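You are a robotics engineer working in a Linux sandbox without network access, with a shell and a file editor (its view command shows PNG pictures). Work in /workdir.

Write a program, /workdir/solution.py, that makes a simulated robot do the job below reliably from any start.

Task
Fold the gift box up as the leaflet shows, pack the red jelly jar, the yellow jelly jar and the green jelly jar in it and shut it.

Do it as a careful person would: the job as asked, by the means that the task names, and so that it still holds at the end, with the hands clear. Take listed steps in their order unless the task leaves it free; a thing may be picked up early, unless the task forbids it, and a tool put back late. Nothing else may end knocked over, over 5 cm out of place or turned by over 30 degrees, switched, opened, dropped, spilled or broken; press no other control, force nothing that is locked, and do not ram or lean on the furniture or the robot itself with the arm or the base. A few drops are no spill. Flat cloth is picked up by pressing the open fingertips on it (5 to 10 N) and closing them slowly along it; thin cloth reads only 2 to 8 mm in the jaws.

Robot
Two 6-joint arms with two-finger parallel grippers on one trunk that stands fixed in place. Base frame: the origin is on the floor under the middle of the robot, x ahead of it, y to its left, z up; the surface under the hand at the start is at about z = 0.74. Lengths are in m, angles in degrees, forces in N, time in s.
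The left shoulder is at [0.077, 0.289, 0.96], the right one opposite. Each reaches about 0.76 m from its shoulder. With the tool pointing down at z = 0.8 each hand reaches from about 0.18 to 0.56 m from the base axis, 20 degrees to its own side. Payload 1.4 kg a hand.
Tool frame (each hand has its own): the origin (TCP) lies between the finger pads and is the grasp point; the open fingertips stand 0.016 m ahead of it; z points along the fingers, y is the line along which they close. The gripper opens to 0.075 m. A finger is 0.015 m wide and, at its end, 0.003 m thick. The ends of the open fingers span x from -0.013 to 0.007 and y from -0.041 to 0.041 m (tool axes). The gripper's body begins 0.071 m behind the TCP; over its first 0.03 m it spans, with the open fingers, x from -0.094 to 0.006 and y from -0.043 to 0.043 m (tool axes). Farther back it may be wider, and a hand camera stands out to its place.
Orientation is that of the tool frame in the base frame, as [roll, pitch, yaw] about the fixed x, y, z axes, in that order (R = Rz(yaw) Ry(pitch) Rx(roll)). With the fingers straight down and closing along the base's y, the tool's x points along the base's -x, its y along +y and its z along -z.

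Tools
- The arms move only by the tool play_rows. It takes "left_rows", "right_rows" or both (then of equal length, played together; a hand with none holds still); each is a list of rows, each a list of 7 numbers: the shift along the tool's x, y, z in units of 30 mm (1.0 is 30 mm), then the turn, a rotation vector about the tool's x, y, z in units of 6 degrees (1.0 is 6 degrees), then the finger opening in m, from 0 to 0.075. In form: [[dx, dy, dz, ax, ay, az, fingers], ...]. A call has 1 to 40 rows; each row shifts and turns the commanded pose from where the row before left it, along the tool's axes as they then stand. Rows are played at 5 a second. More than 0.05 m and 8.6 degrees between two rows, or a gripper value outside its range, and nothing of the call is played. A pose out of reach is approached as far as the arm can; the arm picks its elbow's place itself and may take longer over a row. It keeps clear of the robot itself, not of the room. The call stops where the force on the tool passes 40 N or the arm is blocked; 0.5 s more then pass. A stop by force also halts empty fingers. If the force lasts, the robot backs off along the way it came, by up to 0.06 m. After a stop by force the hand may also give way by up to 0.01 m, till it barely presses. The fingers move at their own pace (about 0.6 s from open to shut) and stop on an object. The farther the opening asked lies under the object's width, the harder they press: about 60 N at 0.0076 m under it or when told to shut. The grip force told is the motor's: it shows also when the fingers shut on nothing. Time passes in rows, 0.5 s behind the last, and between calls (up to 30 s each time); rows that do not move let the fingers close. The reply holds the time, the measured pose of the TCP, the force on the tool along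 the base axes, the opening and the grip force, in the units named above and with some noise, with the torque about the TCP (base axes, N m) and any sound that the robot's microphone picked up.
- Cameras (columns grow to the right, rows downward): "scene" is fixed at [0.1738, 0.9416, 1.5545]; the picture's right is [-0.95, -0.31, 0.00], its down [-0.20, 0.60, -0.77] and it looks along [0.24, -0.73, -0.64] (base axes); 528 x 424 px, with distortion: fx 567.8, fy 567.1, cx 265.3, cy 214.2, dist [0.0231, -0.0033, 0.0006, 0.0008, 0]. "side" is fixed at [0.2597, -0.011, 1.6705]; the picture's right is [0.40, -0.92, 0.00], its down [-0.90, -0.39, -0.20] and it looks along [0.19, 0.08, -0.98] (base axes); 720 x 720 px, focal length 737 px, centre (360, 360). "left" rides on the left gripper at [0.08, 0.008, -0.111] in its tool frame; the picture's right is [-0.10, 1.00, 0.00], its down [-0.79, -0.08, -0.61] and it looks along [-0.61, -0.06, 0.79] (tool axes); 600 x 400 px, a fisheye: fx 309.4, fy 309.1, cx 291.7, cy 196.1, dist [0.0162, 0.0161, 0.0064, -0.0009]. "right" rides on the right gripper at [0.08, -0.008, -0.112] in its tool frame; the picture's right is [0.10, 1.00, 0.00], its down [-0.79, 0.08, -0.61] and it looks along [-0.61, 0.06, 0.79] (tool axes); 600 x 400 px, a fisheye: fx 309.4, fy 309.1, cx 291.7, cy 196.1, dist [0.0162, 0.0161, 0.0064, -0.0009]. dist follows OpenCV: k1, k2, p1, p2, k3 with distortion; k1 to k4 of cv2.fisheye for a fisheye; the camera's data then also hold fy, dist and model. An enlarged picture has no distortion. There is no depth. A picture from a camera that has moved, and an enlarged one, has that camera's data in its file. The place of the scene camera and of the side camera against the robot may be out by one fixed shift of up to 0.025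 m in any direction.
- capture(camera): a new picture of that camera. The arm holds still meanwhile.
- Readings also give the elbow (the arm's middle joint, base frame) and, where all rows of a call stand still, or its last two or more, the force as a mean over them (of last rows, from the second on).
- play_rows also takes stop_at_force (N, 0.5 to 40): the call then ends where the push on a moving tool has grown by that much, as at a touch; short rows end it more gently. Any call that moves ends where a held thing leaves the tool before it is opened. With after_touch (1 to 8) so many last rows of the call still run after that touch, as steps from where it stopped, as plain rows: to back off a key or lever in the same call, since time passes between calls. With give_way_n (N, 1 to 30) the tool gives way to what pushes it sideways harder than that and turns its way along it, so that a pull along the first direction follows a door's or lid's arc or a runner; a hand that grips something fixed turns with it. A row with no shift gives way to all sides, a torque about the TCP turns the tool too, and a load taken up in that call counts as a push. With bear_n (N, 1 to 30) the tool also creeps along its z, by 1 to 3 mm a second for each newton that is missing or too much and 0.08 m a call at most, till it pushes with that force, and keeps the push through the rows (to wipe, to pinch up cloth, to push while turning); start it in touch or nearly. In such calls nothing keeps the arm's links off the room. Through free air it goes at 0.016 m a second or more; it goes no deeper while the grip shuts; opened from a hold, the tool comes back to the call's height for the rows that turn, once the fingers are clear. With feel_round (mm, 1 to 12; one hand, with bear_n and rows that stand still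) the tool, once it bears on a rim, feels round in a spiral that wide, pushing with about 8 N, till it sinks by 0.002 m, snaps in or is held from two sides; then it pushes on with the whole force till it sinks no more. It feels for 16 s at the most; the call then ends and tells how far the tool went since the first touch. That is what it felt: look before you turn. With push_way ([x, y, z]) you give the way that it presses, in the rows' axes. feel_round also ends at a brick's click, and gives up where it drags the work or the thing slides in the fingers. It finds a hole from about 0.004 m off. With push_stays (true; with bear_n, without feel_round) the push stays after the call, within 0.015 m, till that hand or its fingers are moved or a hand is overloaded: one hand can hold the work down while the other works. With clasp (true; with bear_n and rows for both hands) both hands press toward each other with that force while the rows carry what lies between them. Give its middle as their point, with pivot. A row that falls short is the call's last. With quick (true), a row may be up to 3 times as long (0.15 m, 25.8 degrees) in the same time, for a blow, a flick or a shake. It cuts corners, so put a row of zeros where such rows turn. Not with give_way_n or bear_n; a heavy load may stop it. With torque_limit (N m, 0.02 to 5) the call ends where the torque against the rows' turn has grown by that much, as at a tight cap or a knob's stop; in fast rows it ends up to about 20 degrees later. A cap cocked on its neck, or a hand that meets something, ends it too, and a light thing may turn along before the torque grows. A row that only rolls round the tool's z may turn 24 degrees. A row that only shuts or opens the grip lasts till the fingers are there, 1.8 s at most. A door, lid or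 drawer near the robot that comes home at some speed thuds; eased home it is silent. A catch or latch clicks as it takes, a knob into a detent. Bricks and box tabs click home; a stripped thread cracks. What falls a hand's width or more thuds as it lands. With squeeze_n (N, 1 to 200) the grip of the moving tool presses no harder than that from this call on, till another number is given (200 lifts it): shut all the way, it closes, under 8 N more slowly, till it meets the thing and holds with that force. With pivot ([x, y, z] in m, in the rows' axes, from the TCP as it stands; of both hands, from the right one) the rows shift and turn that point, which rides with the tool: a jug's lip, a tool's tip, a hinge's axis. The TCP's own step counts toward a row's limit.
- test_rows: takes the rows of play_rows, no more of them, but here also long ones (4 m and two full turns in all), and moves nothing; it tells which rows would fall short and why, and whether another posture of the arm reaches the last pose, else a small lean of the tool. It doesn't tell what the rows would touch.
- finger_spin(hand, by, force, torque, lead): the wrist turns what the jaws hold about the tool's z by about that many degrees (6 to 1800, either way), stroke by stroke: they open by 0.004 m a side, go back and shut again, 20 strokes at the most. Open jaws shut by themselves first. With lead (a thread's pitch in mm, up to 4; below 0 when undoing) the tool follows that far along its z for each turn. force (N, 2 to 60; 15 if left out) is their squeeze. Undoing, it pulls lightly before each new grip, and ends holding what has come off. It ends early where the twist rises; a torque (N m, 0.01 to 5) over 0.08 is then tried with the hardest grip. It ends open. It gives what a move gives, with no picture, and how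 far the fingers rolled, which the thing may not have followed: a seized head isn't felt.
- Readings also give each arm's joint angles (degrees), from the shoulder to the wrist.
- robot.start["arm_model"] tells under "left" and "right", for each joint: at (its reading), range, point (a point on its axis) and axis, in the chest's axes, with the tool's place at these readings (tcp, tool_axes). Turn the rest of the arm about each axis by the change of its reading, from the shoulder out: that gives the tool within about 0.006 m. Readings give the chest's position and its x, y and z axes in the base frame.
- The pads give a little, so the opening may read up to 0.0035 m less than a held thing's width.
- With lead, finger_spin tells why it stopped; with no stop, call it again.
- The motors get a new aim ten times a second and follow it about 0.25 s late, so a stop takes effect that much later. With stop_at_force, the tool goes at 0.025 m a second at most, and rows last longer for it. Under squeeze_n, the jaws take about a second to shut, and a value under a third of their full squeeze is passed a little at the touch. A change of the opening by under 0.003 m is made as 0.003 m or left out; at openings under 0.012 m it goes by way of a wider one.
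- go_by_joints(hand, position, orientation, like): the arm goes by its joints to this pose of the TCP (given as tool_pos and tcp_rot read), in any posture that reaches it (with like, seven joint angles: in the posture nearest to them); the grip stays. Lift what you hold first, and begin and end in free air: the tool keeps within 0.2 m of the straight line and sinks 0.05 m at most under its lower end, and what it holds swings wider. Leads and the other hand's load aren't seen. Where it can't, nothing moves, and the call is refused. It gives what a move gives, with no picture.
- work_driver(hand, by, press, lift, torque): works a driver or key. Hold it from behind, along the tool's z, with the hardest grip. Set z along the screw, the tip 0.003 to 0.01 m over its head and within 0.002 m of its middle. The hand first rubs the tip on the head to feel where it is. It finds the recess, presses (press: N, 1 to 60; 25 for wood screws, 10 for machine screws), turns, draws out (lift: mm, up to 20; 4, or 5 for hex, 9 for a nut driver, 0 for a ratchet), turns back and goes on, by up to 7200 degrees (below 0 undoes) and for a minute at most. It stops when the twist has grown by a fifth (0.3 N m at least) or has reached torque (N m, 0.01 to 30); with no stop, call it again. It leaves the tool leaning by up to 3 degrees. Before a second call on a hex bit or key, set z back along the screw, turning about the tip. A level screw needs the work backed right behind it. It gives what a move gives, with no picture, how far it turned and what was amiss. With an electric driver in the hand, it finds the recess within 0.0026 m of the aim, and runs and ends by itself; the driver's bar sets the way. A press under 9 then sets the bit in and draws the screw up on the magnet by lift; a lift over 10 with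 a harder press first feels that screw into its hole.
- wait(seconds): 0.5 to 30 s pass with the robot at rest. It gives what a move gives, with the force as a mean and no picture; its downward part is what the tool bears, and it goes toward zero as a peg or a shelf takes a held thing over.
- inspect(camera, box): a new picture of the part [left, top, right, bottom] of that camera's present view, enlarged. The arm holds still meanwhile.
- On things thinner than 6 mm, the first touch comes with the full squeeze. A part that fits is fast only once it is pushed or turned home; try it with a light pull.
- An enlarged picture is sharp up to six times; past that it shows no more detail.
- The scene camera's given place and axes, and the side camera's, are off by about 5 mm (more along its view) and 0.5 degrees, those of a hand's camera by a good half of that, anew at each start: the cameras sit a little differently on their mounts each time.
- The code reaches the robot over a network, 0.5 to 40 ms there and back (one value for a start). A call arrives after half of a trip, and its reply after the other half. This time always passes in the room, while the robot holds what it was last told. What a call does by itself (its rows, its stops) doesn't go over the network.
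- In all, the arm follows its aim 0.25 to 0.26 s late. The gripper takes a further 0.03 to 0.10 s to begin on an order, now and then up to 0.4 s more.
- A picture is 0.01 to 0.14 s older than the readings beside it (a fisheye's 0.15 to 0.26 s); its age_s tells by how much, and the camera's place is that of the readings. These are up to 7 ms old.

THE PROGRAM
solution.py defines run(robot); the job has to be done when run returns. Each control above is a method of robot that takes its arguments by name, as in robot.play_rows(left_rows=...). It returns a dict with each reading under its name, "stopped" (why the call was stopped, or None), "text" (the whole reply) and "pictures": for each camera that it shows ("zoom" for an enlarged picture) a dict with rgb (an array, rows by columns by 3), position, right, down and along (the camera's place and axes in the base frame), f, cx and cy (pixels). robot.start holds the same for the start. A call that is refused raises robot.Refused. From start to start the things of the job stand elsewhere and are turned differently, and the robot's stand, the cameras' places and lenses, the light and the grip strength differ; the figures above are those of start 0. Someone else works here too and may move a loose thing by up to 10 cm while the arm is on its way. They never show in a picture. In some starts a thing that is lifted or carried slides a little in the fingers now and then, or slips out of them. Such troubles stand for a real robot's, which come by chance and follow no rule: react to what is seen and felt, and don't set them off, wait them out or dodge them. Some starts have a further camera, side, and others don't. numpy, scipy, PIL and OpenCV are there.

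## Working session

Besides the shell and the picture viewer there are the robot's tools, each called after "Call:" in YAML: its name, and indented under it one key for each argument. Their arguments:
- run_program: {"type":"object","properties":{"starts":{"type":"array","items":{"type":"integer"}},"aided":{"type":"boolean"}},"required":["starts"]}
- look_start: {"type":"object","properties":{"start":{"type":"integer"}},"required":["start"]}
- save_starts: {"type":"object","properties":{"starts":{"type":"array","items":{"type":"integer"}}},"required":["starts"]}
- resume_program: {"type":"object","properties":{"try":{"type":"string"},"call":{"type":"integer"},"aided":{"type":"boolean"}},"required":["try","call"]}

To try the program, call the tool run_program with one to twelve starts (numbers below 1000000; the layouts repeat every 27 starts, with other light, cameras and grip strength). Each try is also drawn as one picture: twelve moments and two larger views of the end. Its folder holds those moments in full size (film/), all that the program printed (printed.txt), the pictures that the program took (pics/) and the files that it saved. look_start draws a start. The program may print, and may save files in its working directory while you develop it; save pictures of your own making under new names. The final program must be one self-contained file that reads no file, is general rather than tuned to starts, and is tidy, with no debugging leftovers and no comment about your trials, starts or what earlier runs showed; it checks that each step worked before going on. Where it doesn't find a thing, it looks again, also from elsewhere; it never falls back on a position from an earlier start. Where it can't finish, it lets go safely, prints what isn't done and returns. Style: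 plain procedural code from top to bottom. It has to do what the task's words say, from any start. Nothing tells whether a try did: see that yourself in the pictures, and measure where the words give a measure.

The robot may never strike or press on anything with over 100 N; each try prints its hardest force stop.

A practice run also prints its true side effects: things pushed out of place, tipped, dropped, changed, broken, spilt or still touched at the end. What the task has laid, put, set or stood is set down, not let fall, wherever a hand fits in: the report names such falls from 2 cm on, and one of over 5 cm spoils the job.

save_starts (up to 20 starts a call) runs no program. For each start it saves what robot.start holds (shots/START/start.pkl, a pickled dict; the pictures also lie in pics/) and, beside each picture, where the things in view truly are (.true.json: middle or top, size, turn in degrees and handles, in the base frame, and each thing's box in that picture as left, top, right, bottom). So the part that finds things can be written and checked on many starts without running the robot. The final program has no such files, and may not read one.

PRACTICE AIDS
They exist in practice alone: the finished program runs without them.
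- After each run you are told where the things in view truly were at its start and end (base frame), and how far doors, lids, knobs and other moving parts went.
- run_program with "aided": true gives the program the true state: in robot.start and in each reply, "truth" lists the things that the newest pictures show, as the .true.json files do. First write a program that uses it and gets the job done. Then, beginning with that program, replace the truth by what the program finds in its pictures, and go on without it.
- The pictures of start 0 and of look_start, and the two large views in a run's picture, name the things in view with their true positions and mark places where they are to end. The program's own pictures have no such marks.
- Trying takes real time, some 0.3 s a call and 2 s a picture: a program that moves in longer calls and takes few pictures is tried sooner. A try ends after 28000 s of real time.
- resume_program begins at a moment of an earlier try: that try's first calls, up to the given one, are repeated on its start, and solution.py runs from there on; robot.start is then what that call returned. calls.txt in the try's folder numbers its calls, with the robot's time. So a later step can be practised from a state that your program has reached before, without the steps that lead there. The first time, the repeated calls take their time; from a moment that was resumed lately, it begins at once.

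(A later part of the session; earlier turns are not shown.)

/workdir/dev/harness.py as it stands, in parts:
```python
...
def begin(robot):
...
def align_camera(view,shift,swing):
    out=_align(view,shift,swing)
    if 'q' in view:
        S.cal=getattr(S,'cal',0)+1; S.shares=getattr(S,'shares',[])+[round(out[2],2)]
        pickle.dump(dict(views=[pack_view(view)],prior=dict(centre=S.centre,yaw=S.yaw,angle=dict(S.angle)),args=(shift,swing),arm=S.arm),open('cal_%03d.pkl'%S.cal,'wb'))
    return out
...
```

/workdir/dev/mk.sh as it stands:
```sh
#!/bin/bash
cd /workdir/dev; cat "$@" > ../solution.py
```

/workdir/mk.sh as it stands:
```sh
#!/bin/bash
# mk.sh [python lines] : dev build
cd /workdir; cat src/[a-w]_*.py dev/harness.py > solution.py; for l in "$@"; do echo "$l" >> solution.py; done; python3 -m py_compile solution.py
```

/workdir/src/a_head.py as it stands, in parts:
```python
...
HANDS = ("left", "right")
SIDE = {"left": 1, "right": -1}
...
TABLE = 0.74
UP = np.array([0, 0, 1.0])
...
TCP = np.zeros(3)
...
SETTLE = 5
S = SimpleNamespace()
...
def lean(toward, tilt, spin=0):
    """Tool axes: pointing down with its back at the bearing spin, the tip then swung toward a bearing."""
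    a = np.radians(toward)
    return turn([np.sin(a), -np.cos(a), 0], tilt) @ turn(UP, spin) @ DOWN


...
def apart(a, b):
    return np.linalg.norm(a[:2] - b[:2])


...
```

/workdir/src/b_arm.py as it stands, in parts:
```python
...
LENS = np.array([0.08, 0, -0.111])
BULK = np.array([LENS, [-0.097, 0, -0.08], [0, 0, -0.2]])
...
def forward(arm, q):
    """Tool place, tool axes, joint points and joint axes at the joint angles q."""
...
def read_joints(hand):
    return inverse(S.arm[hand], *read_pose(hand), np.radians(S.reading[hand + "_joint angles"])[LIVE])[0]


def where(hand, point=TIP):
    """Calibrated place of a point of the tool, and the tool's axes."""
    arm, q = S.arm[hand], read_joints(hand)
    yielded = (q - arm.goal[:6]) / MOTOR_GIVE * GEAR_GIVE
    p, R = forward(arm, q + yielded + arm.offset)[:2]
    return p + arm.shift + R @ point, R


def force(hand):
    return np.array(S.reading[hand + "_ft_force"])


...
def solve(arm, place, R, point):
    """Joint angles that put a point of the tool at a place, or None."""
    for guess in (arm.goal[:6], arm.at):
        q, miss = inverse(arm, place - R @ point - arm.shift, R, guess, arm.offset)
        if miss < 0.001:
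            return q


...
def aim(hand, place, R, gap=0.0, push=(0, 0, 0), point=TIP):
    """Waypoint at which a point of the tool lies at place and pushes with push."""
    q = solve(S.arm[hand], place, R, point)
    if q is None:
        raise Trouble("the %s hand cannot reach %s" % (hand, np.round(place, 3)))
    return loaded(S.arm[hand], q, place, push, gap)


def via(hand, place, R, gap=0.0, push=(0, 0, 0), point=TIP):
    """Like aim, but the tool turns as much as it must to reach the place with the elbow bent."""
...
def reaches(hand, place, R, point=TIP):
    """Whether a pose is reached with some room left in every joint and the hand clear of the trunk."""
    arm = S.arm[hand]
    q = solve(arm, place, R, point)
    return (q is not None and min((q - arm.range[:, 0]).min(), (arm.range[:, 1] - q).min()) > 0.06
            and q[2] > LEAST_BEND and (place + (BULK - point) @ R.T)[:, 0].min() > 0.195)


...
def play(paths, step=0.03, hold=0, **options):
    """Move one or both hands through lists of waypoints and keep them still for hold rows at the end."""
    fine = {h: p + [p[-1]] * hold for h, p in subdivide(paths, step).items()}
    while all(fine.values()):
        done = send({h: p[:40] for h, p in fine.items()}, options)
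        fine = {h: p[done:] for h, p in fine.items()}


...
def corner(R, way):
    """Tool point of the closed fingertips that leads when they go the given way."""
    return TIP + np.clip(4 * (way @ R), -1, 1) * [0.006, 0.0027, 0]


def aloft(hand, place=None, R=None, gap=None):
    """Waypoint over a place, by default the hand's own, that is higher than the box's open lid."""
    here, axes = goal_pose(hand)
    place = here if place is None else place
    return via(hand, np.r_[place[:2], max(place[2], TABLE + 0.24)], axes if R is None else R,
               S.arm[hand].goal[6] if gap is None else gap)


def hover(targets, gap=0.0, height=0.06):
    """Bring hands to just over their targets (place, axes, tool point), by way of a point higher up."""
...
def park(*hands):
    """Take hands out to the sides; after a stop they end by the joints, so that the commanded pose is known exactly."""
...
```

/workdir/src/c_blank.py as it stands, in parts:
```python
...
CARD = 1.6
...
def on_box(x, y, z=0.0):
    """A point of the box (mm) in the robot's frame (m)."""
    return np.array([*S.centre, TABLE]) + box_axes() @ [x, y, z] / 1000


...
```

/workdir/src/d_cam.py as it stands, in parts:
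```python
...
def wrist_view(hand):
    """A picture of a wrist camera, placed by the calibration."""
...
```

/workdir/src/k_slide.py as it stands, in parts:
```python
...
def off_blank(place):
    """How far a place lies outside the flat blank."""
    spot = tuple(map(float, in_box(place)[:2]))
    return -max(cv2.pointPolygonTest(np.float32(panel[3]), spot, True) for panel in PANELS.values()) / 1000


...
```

Call:
resume_program:
  try: "085_start3"
  call: 203
  aided: false

```text
start 3: the program crashed; ended at 364 s after 19 calls; force stops 0; side effects: gift is still touched; gift front is still touched; picture: runs/086_start3/film.png
truly, at the start (base frame, m): gift box middle [0.362, 0.104, 0.741], turned -14.0 degrees; red jelly jar middle [0.741, -0.065, 0.761], turned 86.0 degrees; gift box inside top [0.363, 0.108, 0.742], turned -14.0 degrees; yellow jelly jar middle [0.594, 0.031, 0.761], turned 106.0 degrees; green jelly jar middle [0.42, -0.099, 0.761], turned -164.0 degrees; gift box front wall middle [0.342, 0.027, 0.741], turned to -0.0 degrees (shut 90.0, open 0.0); gift box right front ear middle [0.449, 0.001, 0.741], turned to -0.0 degrees (shut 90.0, open 0.0); gift box left front ear middle [0.235, 0.056, 0.741], turned to -0.0 degrees (shut 90.0, open 0.0); gift box left outer wall middle [0.245, 0.134, 0.741], turned to 0.0 degrees (shut 90.0, open 0.0); gift box left back ear middle [0.274, 0.208, 0.741], turned to -0.0 degrees (shut 90.0, open 0.0); gift box left wall top middle [0.215, 0.142, 0.741], turned to -0.0 degrees (shut 90.0, open 0.0); gift box back wall middle [0.381, 0.182, 0.741], turned to 0.0 degrees (shut 90.0, open 0.0); gift box left inner wall middle [0.185, 0.149, 0.741], turned to -0.0 degrees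 (shut 90.0, open 0.0); gift box left lid wing middle [0.3, 0.285, 0.741], turned to -0.0 degrees (shut 90.0, open 0.0); gift box lid middle [0.401, 0.258, 0.741], turned to -0.0 degrees (shut 90.0, open 0.0); gift box right outer wall middle [0.478, 0.075, 0.741], turned to 0.0 degrees (shut 90.0, open 0.0)
truly, at the end (base frame, m): gift box middle [0.428, 0.051, 0.741], turned -2.0 degrees; red jelly jar middle [0.604, -0.113, 0.761], turned 85.0 degrees; gift box inside top [0.428, 0.055, 0.742], turned -2.0 degrees; yellow jelly jar middle [0.589, -0.182, 0.761], turned 87.0 degrees; green jelly jar middle [0.527, -0.179, 0.761], turned -178.0 degrees; gift box front wall middle [0.425, -0.028, 0.746], turned to 9.5 degrees (shut 90.0, open 0.0); gift box right front ear middle [0.536, -0.03, 0.745], turned to 0.3 degrees (shut 90.0, open 0.0); gift box right outer wall middle [0.548, 0.048, 0.741], turned to 0.1 degrees (shut 90.0, open 0.0); gift box right wall top middle [0.579, 0.047, 0.741], turned to -0.0 degrees (shut 90.0, open 0.0); gift box back wall middle [0.43, 0.131, 0.742], turned to -0.5 degrees (shut 90.0, open 0.0); gift box left front ear middle [0.315, -0.024, 0.745], turned to 0.2 degrees (shut 90.0, open 0.0); gift box right back ear middle [0.541, 0.126, 0.742], turned to 0.2 degrees (shut 90.0, open 0.0); gift box right inner wall middle [0.61, 0.046, 0.741], turned to -0.0 degrees (shut 90.0, open 0.0); gift box left outer wall middle [0.308, 0.055, 0.741], turned to 0.1 degrees (shut 90.0, open 0.0); gift box left wall top middle [0.277, 0.056, 0.741], turned to 0.1 degrees (shut 90.0, open 0.0); gift box left back ear middle [0.319, 0.133, 0.742], turned to 0.4 degrees (shut 90.0, open 0.0)
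truly, parts that move: gift box front wall turns from 90 (shut) to 0 (open) degrees: -0 at the start, -0 to 11.8 on the way, 9.5 at the end; gift box right front ear turns from 90 (shut) to 0 (open) degrees: -0 at the start, -0 to 0.3 on the way, 0.3 at the end; gift box left front ear turns from 90 (shut) to 0 (open) degrees: -0 at the start, -0 to 0.3 on the way, 0.2 at the end; gift box left outer wall turns from 90 (shut) to 0 (open) degrees: 0 at the start, 0 to 0.2 on the way, 0.1 at the end; gift box left back ear turns from 90 (shut) to 0 (open) degrees: -0 at the start, -0 to 0.4 on the way, 0.4 at the end; gift box left wall top turns from 90 (shut) to 0 (open) degrees: -0 at the start, -0 to 0.1 on the way, 0.1 at the end; gift box back wall turns from 90 (shut) to 0 (open) degrees: 0 at the start, -0.5 to 0 on the way, -0.5 at the end; gift box left inner wall turns from 90 (shut) to 0 (open) degrees: -0 at the start, -0 to -0 on the way, 0 at the end
resumed 085_start3_203 335.5_277.0_411.4_998.1_277.9_-401.5_999.1 335.5_277.0_411.2_998.0_278.0_-401.4_999.2
right [ 0.18  0.66 -0.73] -0.8/0 -6.4/0 -8.8/1 -8.8/2 -9.2/4 [23. 54. 95. -3. 54. 43.]
right [ 0.09  0.33 -0.94] -1.2/1 -5.4/1 -8.1/3 -8.3/9 -8.6/12 [29. 58. 72. 32. 73. 40.]
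right [ 0.  0. -1.] 11.3/12 [34. 84. 14. 76. 88. 38.]
Traceback (most recent call last):
  File "solution.py", line 1903, in run
    play({hand:[aim(hand,place+0.08*UP,R,point=point)]})
                ~~~^^^^^^^^^^^^^^^^^^^^^^^^^^^^^^^^^^
  File "solution.py", line 164, in aim
    raise Trouble("the %s hand cannot reach %s" % (hand, np.round(place, 3)))
<run_path>.Trouble: the right hand cannot reach [0.462 0.004 0.822]
```

```bash
cd /workdir && cat > dev/x3.py <<'EOF'
def run(robot):
    begin(robot); rng=np.random.default_rng(5); out=[]
    for hand in HANDS:
        arm,side=S.arm[hand],SIDE[hand]; poses=[]
        while len(poses)<34:
            R=lean(rng.uniform(-180,180) if len(poses)%2 else -side*rng.uniform(0,100),rng.uniform(0,58),-side*rng.uniform(-60,120))
            sight=R@[-0.45,0,0.89]; p=on_box(rng.uniform(-140,140),rng.uniform(-70,170))-sight*rng.uniform(0.17,0.36)-R@LENS
            ends=np.vstack([p,p+BULK@R.T])
            if ends[:,2].min()<0.81 or sight[2]>-0.55 or ends[:,0].min()<0.22 or ends[:,0].max()>0.62 or side*p[1]<-0.2 or not reaches(hand,p,R,TCP): continue
            poses.append(solve(arm,p,R,TCP))
        last=arm.goal[:6]
        while poses:
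            q=poses.pop(int(np.argmin([np.abs(q-last).max() for q in poses])))
            low=min(forward(arm,a+arm.offset)[0][2] for a in np.linspace(last,q,8)); last=q
            if low<0.8: play({hand:[aloft(hand)]})
            play({hand:[np.r_[q,0.0]]},step=0.04,hold=SETTLE)
            view,prec,share=align_camera(wrist_view(hand),0.02,3)
            out.append(dict(kind='view',hand=hand,share=share,prec=prec,goal=q,raw=S.reading[hand+'_joint angles'],**{k:view[k] for k in('position','right','down','along','q','seat')}))
        n=0
        while n<12:
            place=np.array([rng.uniform(0.3,0.54),side*rng.uniform(-0.08,0.25) if hand=='left' else rng.uniform(-0.12,0.15),TABLE])
            if abs(off_blank(place))<0.015: continue
            if off_blank(place)<0: place[2]+=CARD/1000
            R=lean(-side*rng.uniform(-20,100),rng.uniform(0,45),-side*rng.uniform(-20,60)); point=corner(R,-UP)
            if not all(reaches(hand,place+h*UP,R) for h in (0,0.07)) or apart(place,np.array([0.53,-0.18]))<0.17: continue
            n+=1; hover({hand:(place,R,point)})
            for d in (0.002,0.006,0.01,0.014,0.018,0.022):
                play({hand:[aim(hand,place-d*UP,R,point=point)]},step=0.005,hold=2)
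                if force(hand)[2]>6: break
            e=(where(hand,point)[0][2]-place[2])*1000
            print(hand,np.round(place[:2],2),np.round(R[:,2],2),'%.1f/%.0f'%(e,force(hand)[2]),np.round(np.degrees(read_joints(hand))))
            out.append(dict(kind='touch',hand=hand,q=read_joints(hand),goal=arm.goal[:6],point=point,z=place[2],F=force(hand),e=e))
            play({hand:[via(hand,place+0.09*UP,R,point=point)]})
        play({hand:[aloft(hand)]}); park(hand)
    pickle.dump((S.arm,out,S.centre,S.yaw),open('exp.pkl','wb'))
EOF
./mk.sh "$(cat dev/x3.py)"
```

```text
(no output)
```

Call:
resume_program:
  try: "085_start3"
  call: 160
  aided: false

```text
start 3: the program ran to its end; ended at 677 s after 281 calls; force stops 0; side effects: none; picture: runs/087_start3/film.png
truly, at the start (base frame, m): gift box middle [0.362, 0.104, 0.741], turned -14.0 degrees; red jelly jar middle [0.741, -0.065, 0.761], turned 86.0 degrees; gift box inside top [0.363, 0.108, 0.742], turned -14.0 degrees; yellow jelly jar middle [0.594, 0.031, 0.761], turned 106.0 degrees; green jelly jar middle [0.42, -0.099, 0.761], turned -164.0 degrees; gift box front wall middle [0.342, 0.027, 0.741], turned to -0.0 degrees (shut 90.0, open 0.0); gift box right front ear middle [0.449, 0.001, 0.741], turned to -0.0 degrees (shut 90.0, open 0.0); gift box left front ear middle [0.235, 0.056, 0.741], turned to -0.0 degrees (shut 90.0, open 0.0); gift box left outer wall middle [0.245, 0.134, 0.741], turned to 0.0 degrees (shut 90.0, open 0.0); gift box left back ear middle [0.274, 0.208, 0.741], turned to -0.0 degrees (shut 90.0, open 0.0); gift box left wall top middle [0.215, 0.142, 0.741], turned to -0.0 degrees (shut 90.0, open 0.0); gift box back wall middle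 [0.381, 0.182, 0.741], turned to 0.0 degrees (shut 90.0, open 0.0); gift box left inner wall middle [0.185, 0.149, 0.741], turned to -0.0 degrees (shut 90.0, open 0.0); gift box left lid wing middle [0.3, 0.285, 0.741], turned to -0.0 degrees (shut 90.0, open 0.0); gift box lid middle [0.401, 0.258, 0.741], turned to -0.0 degrees (shut 90.0, open 0.0); gift box right outer wall middle [0.478, 0.075, 0.741], turned to 0.0 degrees (shut 90.0, open 0.0)
truly, at the end (base frame, m): gift box middle [0.444, 0.049, 0.741], turned 0.0 degrees; red jelly jar middle [0.604, -0.113, 0.761], turned 85.0 degrees; gift box inside top [0.444, 0.053, 0.742], turned 0.0 degrees; yellow jelly jar middle [0.589, -0.182, 0.761], turned 87.0 degrees; green jelly jar middle [0.527, -0.179, 0.761], turned -178.0 degrees; gift box left lid wing middle [0.34, 0.209, 0.741], turned to 0.1 degrees (shut 90.0, open 0.0); gift box tuck flap middle [0.445, 0.284, 0.741], turned to 0.2 degrees (shut 90.0, open 0.0); gift box lid middle [0.444, 0.208, 0.741], turned to -0.0 degrees (shut 90.0, open 0.0); gift box left back ear middle [0.334, 0.128, 0.741], turned to 0.2 degrees (shut 90.0, open 0.0); gift box back wall middle [0.444, 0.129, 0.741], turned to 0.0 degrees (shut 90.0, open 0.0); gift box right lid wing middle [0.548, 0.209, 0.741], turned to 0.0 degrees (shut 90.0, open 0.0); gift box left inner wall middle [0.262, 0.05, 0.741], turned to 0.0 degrees (shut 90.0, open 0.0); gift box left wall top middle [0.293, 0.05, 0.741], turned to 0.4 degrees (shut 90.0, open 0.0); gift box left outer wall middle [0.324, 0.05, 0.741], turned to 0.0 degrees (shut 90.0, open 0.0)
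truly, parts that move: gift box front wall turns from 90 (shut) to 0 (open) degrees: -0 at the start, -0 to 0.2 on the way, 0 at the end; gift box right front ear turns from 90 (shut) to 0 (open) degrees: -0 at the start, -0 to 0.3 on the way, 0.3 at the end; gift box left front ear turns from 90 (shut) to 0 (open) degrees: -0 at the start, -0 to 0.3 on the way, 0.1 at the end; gift box left outer wall turns from 90 (shut) to 0 (open) degrees: 0 at the start, 0 to 0 on the way, 0 at the end; gift box left back ear turns from 90 (shut) to 0 (open) degrees: -0 at the start, -0 to 0.2 on the way, 0.2 at the end; gift box left wall top turns from 90 (shut) to 0 (open) degrees: -0 at the start, -0 to 0.4 on the way, 0.4 at the end; gift box back wall turns from 90 (shut) to 0 (open) degrees: 0 at the start, -0.2 to 0 on the way, 0 at the end; gift box left inner wall turns from 90 (shut) to 0 (open) degrees: -0 at the start, -0 to -0 on the way, 0 at the end
resumed 085_start3_160 257.3_275.4_410.1_995.3_274.5_-401.1_1001.0 257.3_275.6_410.2_995.1_274.5_-401.1_1001.1
left [0.52 0.19] [ 0.18  0.03 -0.98] 0.0/10 [ 18.  59.  69.  43.  97. -38.]
left [ 0.31 -0.04] [-0.   -0.59 -0.8 ] -0.3/6 [ 38.  42. 116.  -3.  61.  38.]
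left [0.44 0.12] [ 0.61  0.03 -0.79] -0.0/8 [ 32.  36. 119.  -9. 112.   0.]
left [0.48 0.05] [ 0.41  0.13 -0.9 ] 1.4/9 [ 40.  59.  72.  35. 113. -26.]
left [0.31 0.07] [ 0.2  -0.32 -0.93] -1.7/13 [ 31.  28. 132.   1.  80.  39.]
left [0.4  0.22] [ 0.23 -0.29 -0.93] -2.4/14 [ 10.  30. 122.  11.  76. -33.]
left [0.45 0.03] [ 0.34 -0.44 -0.83] -0.8/9 [ 28.  44. 104.  -0.  77.  17.]
left [ 0.41 -0.04] [ 0.03 -0.01 -1.  ] 2.4/10 [40. 66. 53. 60. 92. 49.]
left [0.32 0.22] [ 0.17 -0.41 -0.9 ] -2.5/15 [  9.  21. 139.   5.  68. -39.]
left [0.34 0.04] [ 0.4  -0.48 -0.78] -0.6/8 [ 37.  30. 135. -24.  83.  11.]
left [0.37 0.01] [ 0.13 -0.42 -0.9 ] -0.3/11 [ 35.  41. 106.  12.  75.  11.]
left [ 0.36 -0.03] [ 0.01 -0.01 -1.  ] 1.8/11 [43. 55. 75. 50. 91. 54.]
right [0.44 0.11] [ 0.65 -0.09 -0.75] -4.7/8 [ 58.  73.  46.  37. 127.  12.]
right [ 0.35 -0.12] [ 0.03  0.03 -1.  ] -7.2/7 [ 34.  38. 107.  29.  87. -19.]
right [0.3  0.02] [ 0.2   0.38 -0.9 ] -6.0/9 [ 51.  33. 119.   1.  83.  -2.]
right [0.48 0.07] [ 0.31  0.21 -0.93] -6.1/9 [41. 65. 55. 35. 91. 18.]
right [ 0.34 -0.11] [ 0.55  0.05 -0.83] -7.1/12 [ 44.  25. 137. -13. 109.  12.]
right [0.41 0.08] [ 0.08  0.14 -0.99] -6.8/10 [42. 63. 59. 46. 84. 61.]
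right [ 0.31 -0.11] [ 0.09  0.11 -0.99] -7.9/10 [ 36.  29. 123.  16.  87.   3.]
right [0.31 0.05] [ 0.23  0.11 -0.97] -5.4/10 [56. 46. 92. 27. 95. 11.]
right [0.48 0.04] [-0.08  0.58 -0.81] -8.9/6 [26. 72. 53. 38. 52. 52.]
right [0.42 0.02] [ 0.43  0.39 -0.81] -7.8/7 [ 37.  42. 109. -11.  85.  39.]
right [ 0.41 -0.05] [ 0.13  0.65 -0.75] -9.3/7 [ 22.  42. 111.  -4.  52.   0.]
right [0.42 0.07] [ 0.09  0.22 -0.97] -6.4/11 [44. 65. 55. 44. 82. 11.]
```

```bash
cd /workdir && ls && wc -l src/*.py dev/harness.py && cat mk.sh && cat src/a_head.py src/b_arm.py
```

```text
__pycache__
brief.sh
dev
last.sh
m1.py
m2.py
mk.sh
old
pics
runs
shots
solution.py
src
src_bak1
src_bak2
src_bak3
start0
state
v.sh
   64 src/a_head.py
  300 src/b_arm.py
   64 src/c_blank.py
   95 src/d_cam.py
   78 src/e_edges.py
  175 src/f_track.py
  124 src/g_cal.py
   80 src/h_seejar.py
   92 src/k_slide.py
  151 src/l_walls.py
  121 src/m_sides.py
  165 src/n_jars.py
   89 src/o_lid.py
  140 src/w_main.py
    2 src/x_dev.py
  153 dev/harness.py
 1893 total
#!/bin/bash
# mk.sh [python lines] : dev build
cd /workdir; cat src/[a-w]_*.py dev/harness.py > solution.py; for l in "$@"; do echo "$l" >> solution.py; done; python3 -m py_compile solution.py
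"""Fold the gift box, pack the three jelly jars and shut it."""
import re
from itertools import islice
from types import SimpleNamespace

import cv2
import numpy as np
from scipy.optimize import least_squares
from scipy.spatial.transform import Rotation

HANDS = ("left", "right")
SIDE = {"left": 1, "right": -1}
OTHER = {"left": "right", "right": "left"}
END = {"left": -1, "right": 1}
MARK = {"left": "-", "right": "+"}
COLOURS = ("red", "yellow", "green")
TABLE = 0.74
UP = np.array([0, 0, 1.0])
DOWN = np.diag([-1, 1, -1.0])
TCP = np.zeros(3)
TIP = np.array([0, 0, 0.015])
WIDE = 0.075
SETTLE = 5

S = SimpleNamespace()


class Trouble(Exception):
    """A step cannot be done."""


def turn(axis, degrees):
    """Rotation matrix about an axis."""
    x, y, z = np.asarray(axis, float) / np.linalg.norm(axis)
    K = np.array([[0, -z, y], [z, 0, -x], [-y, x, 0]])
    a = np.radians(degrees)
    return np.eye(3) + np.sin(a) * K + (1 - np.cos(a)) * K @ K


def rotvec(R):
    return Rotation.from_matrix(R).as_rotvec()


def rotmat(v):
    return Rotation.from_rotvec(v).as_matrix()


def lean(toward, tilt, spin=0):
    """Tool axes: pointing down with its back at the bearing spin, the tip then swung toward a bearing."""
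    a = np.radians(toward)
    return turn([np.sin(a), -np.cos(a), 0], tilt) @ turn(UP, spin) @ DOWN


def bearing(way):
    return np.degrees(np.arctan2(way[1], way[0]))


def apart(a, b):
    return np.linalg.norm(a[:2] - b[:2])


def wrap(degrees):
    return (degrees + 180) % 360 - 180


# ---------------------------------------------------------------- the arms
LIVE = [0, 1, 3, 4, 5, 6]
MOTOR_GIVE = 1 / np.array([360, 380, 330, 16, 15, 14.0])
GEAR_GIVE = 1 / np.array([1400, 1400, 1400, 130, 130, 130.0])
FRICTION_LAG = np.radians([0.17, 0.19, 0.34, 0.55, 0.4, 0.5])
LEAST_BEND = np.radians(30)
LENS = np.array([0.08, 0, -0.111])
BULK = np.array([LENS, [-0.097, 0, -0.08], [0, 0, -0.2]])


def make_arm(start, hand):
    m = start["arm_model"][hand]
    C, origin = np.array(start["chest axes"]).T, np.array(start["chest position"])
    axis = np.array(m["axis"])[LIVE] @ C.T
    axis /= np.linalg.norm(axis, axis=1)[:, None]
    U, _, V = np.linalg.svd(C @ np.array(m["tool_axes"]).T)
    K = np.array([np.cross(np.eye(3), a) for a in axis])
    return SimpleNamespace(
        at=np.radians(m["at"])[LIVE], range=np.radians(m["range"])[LIVE] + [0.03, -0.03], axis=axis, K=K, KK=K @ K,
        point=np.array(m["point"])[LIVE] @ C.T + origin, tcp=C @ m["tcp"] + origin, R=U @ V,
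        offset=np.zeros(6), shift=np.zeros(3), mount=np.zeros(6), sag=np.zeros(6), slide=np.zeros(6), sure=False)


def forward(arm, q):
    """Tool place, tool axes, joint points and joint axes at the joint angles q."""
    d = (q - arm.at)[:, None, None]
    steps = np.eye(3) + np.sin(d) * arm.K + (1 - np.cos(d)) * arm.KK
    R, t = np.eye(3), np.zeros(3)
    points, axes = np.empty((6, 3)), np.empty((6, 3))
    for i, Q in enumerate(steps):
        points[i], axes[i] = R @ arm.point[i] + t, R @ arm.axis[i]
        R = R @ Q
        t = points[i] - R @ arm.point[i]
    return R @ arm.tcp + t, R @ arm.R, points, axes


def jacobian(p, points, axes):
    return np.vstack([np.cross(axes, p - points).T, axes.T])


def inverse(arm, p, R, q, offset=0):
    """Joint angles for a tool pose, from the guess q, and how far they miss it."""
    for _ in range(40):
        p1, R1, points, axes = forward(arm, q + offset)
        error = np.r_[p - p1, 0.2 * rotvec(R @ R1.T)]
        if np.linalg.norm(error) < 2e-5:
            break
        J = jacobian(p1, points, axes)
        J[3:] *= 0.2
        step = np.linalg.solve(J.T @ J + 1e-5 * np.eye(6), J.T @ error)
        q = np.clip(q + step * min(1, 0.4 / np.abs(step).max()), *arm.range.T)
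    return q, np.linalg.norm(error)


def read_pose(hand):
    r = S.reading
    return np.array(r[hand + "_tool_pos"]), Rotation.from_euler("xyz", r[hand + "_tcp_rot"], degrees=True).as_matrix()


def read_joints(hand):
    return inverse(S.arm[hand], *read_pose(hand), np.radians(S.reading[hand + "_joint angles"])[LIVE])[0]


def where(hand, point=TIP):
    """Calibrated place of a point of the tool, and the tool's axes."""
    arm, q = S.arm[hand], read_joints(hand)
    yielded = (q - arm.goal[:6]) / MOTOR_GIVE * GEAR_GIVE
    p, R = forward(arm, q + yielded + arm.offset)[:2]
    return p + arm.shift + R @ point, R


def force(hand):
    return np.array(S.reading[hand + "_ft_force"])


def opening(hand):
    return S.reading[hand + "_opening"]


def solve(arm, place, R, point):
    """Joint angles that put a point of the tool at a place, or None."""
    for guess in (arm.goal[:6], arm.at):
        q, miss = inverse(arm, place - R @ point - arm.shift, R, guess, arm.offset)
        if miss < 0.001:
            return q


def loaded(arm, q, place, push, gap):
    """The waypoint (six joints and the gap) beyond q at which the soft joints give a push at a place."""
    _, _, points, axes = forward(arm, q + arm.offset)
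    torque = np.cross(axes, place - arm.shift - points) @ push
    return np.r_[np.clip(q + torque * (MOTOR_GIVE + GEAR_GIVE), *arm.range.T), gap]


def aim(hand, place, R, gap=0.0, push=(0, 0, 0), point=TIP):
    """Waypoint at which a point of the tool lies at place and pushes with push."""
    q = solve(S.arm[hand], place, R, point)
    if q is None:
        raise Trouble("the %s hand cannot reach %s" % (hand, np.round(place, 3)))
    return loaded(S.arm[hand], q, place, push, gap)


def via(hand, place, R, gap=0.0, push=(0, 0, 0), point=TIP):
    """Like aim, but the tool turns as much as it must to reach the place with the elbow bent."""
    def misfit(q):
        p, Q = forward(arm, q + arm.offset)[:2]
        return np.r_[p + arm.shift + Q @ point - place, 0.02 * rotvec(Q @ R.T)]

    arm = S.arm[hand]
    q = solve(arm, place, R, point)
    if q is None or q[2] < LEAST_BEND:
        low, high = (arm.range + [0.05, -0.05]).T
        low[2] = LEAST_BEND
        q = least_squares(misfit, np.clip(arm.goal[:6], low, high), bounds=(low, high)).x
    return loaded(arm, q, place, push, gap)


def reaches(hand, place, R, point=TIP):
    """Whether a pose is reached with some room left in every joint and the hand clear of the trunk."""
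    arm = S.arm[hand]
    q = solve(arm, place, R, point)
    return (q is not None and min((q - arm.range[:, 0]).min(), (arm.range[:, 1] - q).min()) > 0.06
            and q[2] > LEAST_BEND and (place + (BULK - point) @ R.T)[:, 0].min() > 0.195)


def goal_pose(hand, point=TIP):
    """Where the last waypoint puts a point of the tool if nothing pushes on it."""
    arm = S.arm[hand]
    p, R = forward(arm, arm.goal[:6] + arm.offset)[:2]
    return p + arm.shift + R @ point, R


def take_reading_as_goal(hand):
    arm = S.arm[hand]
    arm.sent = read_pose(hand)
    arm.goal = np.r_[read_joints(hand), arm.goal[6]]


def subdivide(paths, step):
    """The waypoints of all rows along the hands' paths, step metres apart at most."""
    count = max(len(p) for p in paths.values())
    paths = {h: [S.arm[h].goal, *p, *[p[-1]] * (count - len(p))] for h, p in paths.items()}
    fine = {h: [] for h in paths}
    for i in range(count):
        rows = 1
        for h, p in paths.items():
            poses = [forward(S.arm[h], q)[:2] for q in np.linspace(p[i][:6], p[i + 1][:6], 4)]
            for (p0, R0), (p1, R1) in zip(poses, poses[1:]):
                swing = np.degrees(np.linalg.norm(rotvec(R0.T @ R1)))
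                rows = max(rows, 3 * np.linalg.norm(p1 - p0) / step, 3 * swing / min(7.2, 700 * step))
        for h, p in paths.items():
            fine[h] += list(np.linspace(p[i], p[i + 1], int(np.ceil(rows)) + 1)[1:])
    return fine


def send(fine, options):
    """Play one call's rows; gives how many of them are done with. Card that slips from between the fingers is no mishap."""
    before = {h: dict(vars(S.arm[h])) for h in fine}
    try:
        S.reading = S.robot.play_rows(**{h + "_rows": [next_row(S.arm[h], w) for w in p] for h, p in fine.items()},
                                      **options)
    except S.robot.Refused as refusal:
        for h in fine:
            vars(S.arm[h]).update(before[h])
        raise Trouble("a move was refused (%s)" % refusal) from refusal
    text, stop = S.reading["text"], S.reading["stopped"]
    S.clicks += "click" in text
    if stop or "out of reach" in text:
        for arm in S.arm.values():
            arm.sure = False
        if stop or max(np.linalg.norm(S.arm[h].sent[0] - read_pose(h)[0]) for h in fine) > 0.035:
            for h in fine:
                take_reading_as_goal(h)
            slip = re.search(r"row ([1-9]\d*).*held thing left", text)
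            if S.carried or not slip:
                raise Trouble("a move was cut short (%s)" % (stop or "out of reach"))
            return int(slip[1])
    return 40


def play(paths, step=0.03, hold=0, **options):
    """Move one or both hands through lists of waypoints and keep them still for hold rows at the end."""
    fine = {h: p + [p[-1]] * hold for h, p in subdivide(paths, step).items()}
    while all(fine.values()):
        done = send({h: p[:40] for h, p in fine.items()}, options)
        fine = {h: p[done:] for h, p in fine.items()}


def next_row(arm, waypoint):
    """The row that leads to a waypoint, allowing for the sag and the friction of the joints."""
    arm.slide = np.clip(arm.slide + (waypoint - arm.goal)[:6] / np.radians(0.5), -1, 1)
    p, R = forward(arm, waypoint[:6] - arm.sag + arm.slide * FRICTION_LAG)[:2]
    p0, R0 = arm.sent
    shift, swing = R0.T @ (p - p0), rotvec(R0.T @ R)
    share = 1 / max(1, np.linalg.norm(shift) / 0.049, np.degrees(np.linalg.norm(swing)) / 8.5)
    arm.goal, arm.sent = waypoint, (p0 + share * (p - p0), R0 @ rotmat(share * swing))
    return np.r_[share * shift / 0.03, share * np.degrees(swing) / 6, np.clip(waypoint[6], 0, WIDE)].tolist()


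def learn_sag(hand, share=0.7):
    """With the hand at rest in free air: note how far its joints stand off their goal."""
    arm = S.arm[hand]
    if np.linalg.norm(force(hand)) < 10:
        arm.sag = np.clip(arm.sag + share * (read_joints(hand) - arm.goal[:6]), -0.03, 0.03)


def blend(A, B, share):
    return A @ rotmat(rotvec(A.T @ B) * np.clip(share, 0, 1))


def line(hand, place, R=None, gap=None, push=(0, 0, 0), point=TIP, start=None):
    """Waypoints along a straight line from the present goal, or from the pose start."""
    p0, R0 = start or goal_pose(hand, point)
    R = R0 if R is None else R
    gap = S.arm[hand].goal[6] if gap is None else gap
    swing = rotvec(R0.T @ R)
    count = int(max(np.linalg.norm(place - p0) / 0.04, np.linalg.norm(swing) / 0.24)) + 1
    return [aim(hand, p0 + (place - p0) * t, R0 @ rotmat(swing * t), gap, push, point)
            for t in np.arange(1, count + 1) / count]


def move(hand, place, R=None, gap=None, push=(0, 0, 0), point=TIP, **options):
    play({hand: line(hand, place, R, gap, push, point)}, **options)


def withdraw(hand, distance, aside=0.0):
    """Draw the tool back along its own line."""
    (place, R), gap = goal_pose(hand), S.arm[hand].goal[6]
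    play({hand: [via(hand, place - distance / 2 * R[:, 2], R, gap),
                 via(hand, place - distance * R[:, 2] + aside, R, gap)]})


def grip(hand, gap, hold=3, **options):
    play({hand: [np.r_[S.arm[hand].goal[:6], gap]]}, hold=hold, **options)


def finger(R, gap, facing):
    """Tool point at the tip of the finger whose pad faces the given way."""
    return TIP - [0, np.sign(R[:, 1] @ facing) * gap / 2, 0]


def corner(R, way):
    """Tool point of the closed fingertips that leads when they go the given way."""
    return TIP + np.clip(4 * (way @ R), -1, 1) * [0.006, 0.0027, 0]


def aloft(hand, place=None, R=None, gap=None):
    """Waypoint over a place, by default the hand's own, that is higher than the box's open lid."""
    here, axes = goal_pose(hand)
    place = here if place is None else place
    return via(hand, np.r_[place[:2], max(place[2], TABLE + 0.24)], axes if R is None else R,
               S.arm[hand].goal[6] if gap is None else gap)


def hover(targets, gap=0.0, height=0.06):
    """Bring hands to just over their targets (place, axes, tool point), by way of a point higher up."""
    play({h: [via(h, p + height * UP, R, gap, point=point)] for h, (p, R, point) in targets.items()}, step=0.04)
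    play({h: [via(h, p + (height / 2) * UP, R, gap, point=point), aim(h, p + 0.005 * UP, R, gap, point=point)]
          for h, (p, R, point) in targets.items()}, step=0.025, hold=SETTLE)
    for h in targets:
        learn_sag(h)


def land(hand, place, R, point=TIP):
    """Lower a point of the tool until it is felt to touch; gives where it does."""
    gap, free = S.arm[hand].goal[6], force(hand)[2]
    for depth in (0.002, 0.0045, 0.007, 0.01):
        play({hand: [aim(hand, place - depth * UP, R, gap, point=point)]}, step=0.005)
        touched = where(hand, point)[0]
        short = touched[2] - place[2] + depth
        if short > (0.0012 if force(hand)[2] - free > 2.5 else 0.0035):
            return touched
    raise Trouble("the %s hand finds nothing to press on" % hand)


def park(*hands):
    """Take hands out to the sides; after a stop they end by the joints, so that the commanded pose is known exactly."""
    places = {h: np.array([0.27, 0.4 * SIDE[h], 0.99]) for h in hands}
    play({h: [via(h, p, DOWN, point=TCP)] for h, p in places.items()}, step=0.04)
    for hand, place in places.items():
        arm = S.arm[hand]
        if not arm.sure:
            q = inverse(arm, place, DOWN, arm.at)[0]
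            try:
                S.reading = S.robot.go_by_joints(hand=hand, position=place.tolist(), orientation=[180, 0, 180],
                                                 like=np.insert(np.degrees(q), 2, 0).tolist())
            except S.robot.Refused:
                continue
            arm.goal, arm.sent, arm.sure = np.r_[q, 0.0], (place, DOWN), True


def wake(robot):
    S.robot, S.reading, S.clicks, S.jars, S.carried = robot, robot.start, 0, {}, None
    S.arm = {h: make_arm(robot.start, h) for h in HANDS}
    for h in HANDS:
        S.arm[h].goal = np.r_[np.zeros(6), opening(h)]
        take_reading_as_goal(h)
    park(*HANDS)
```

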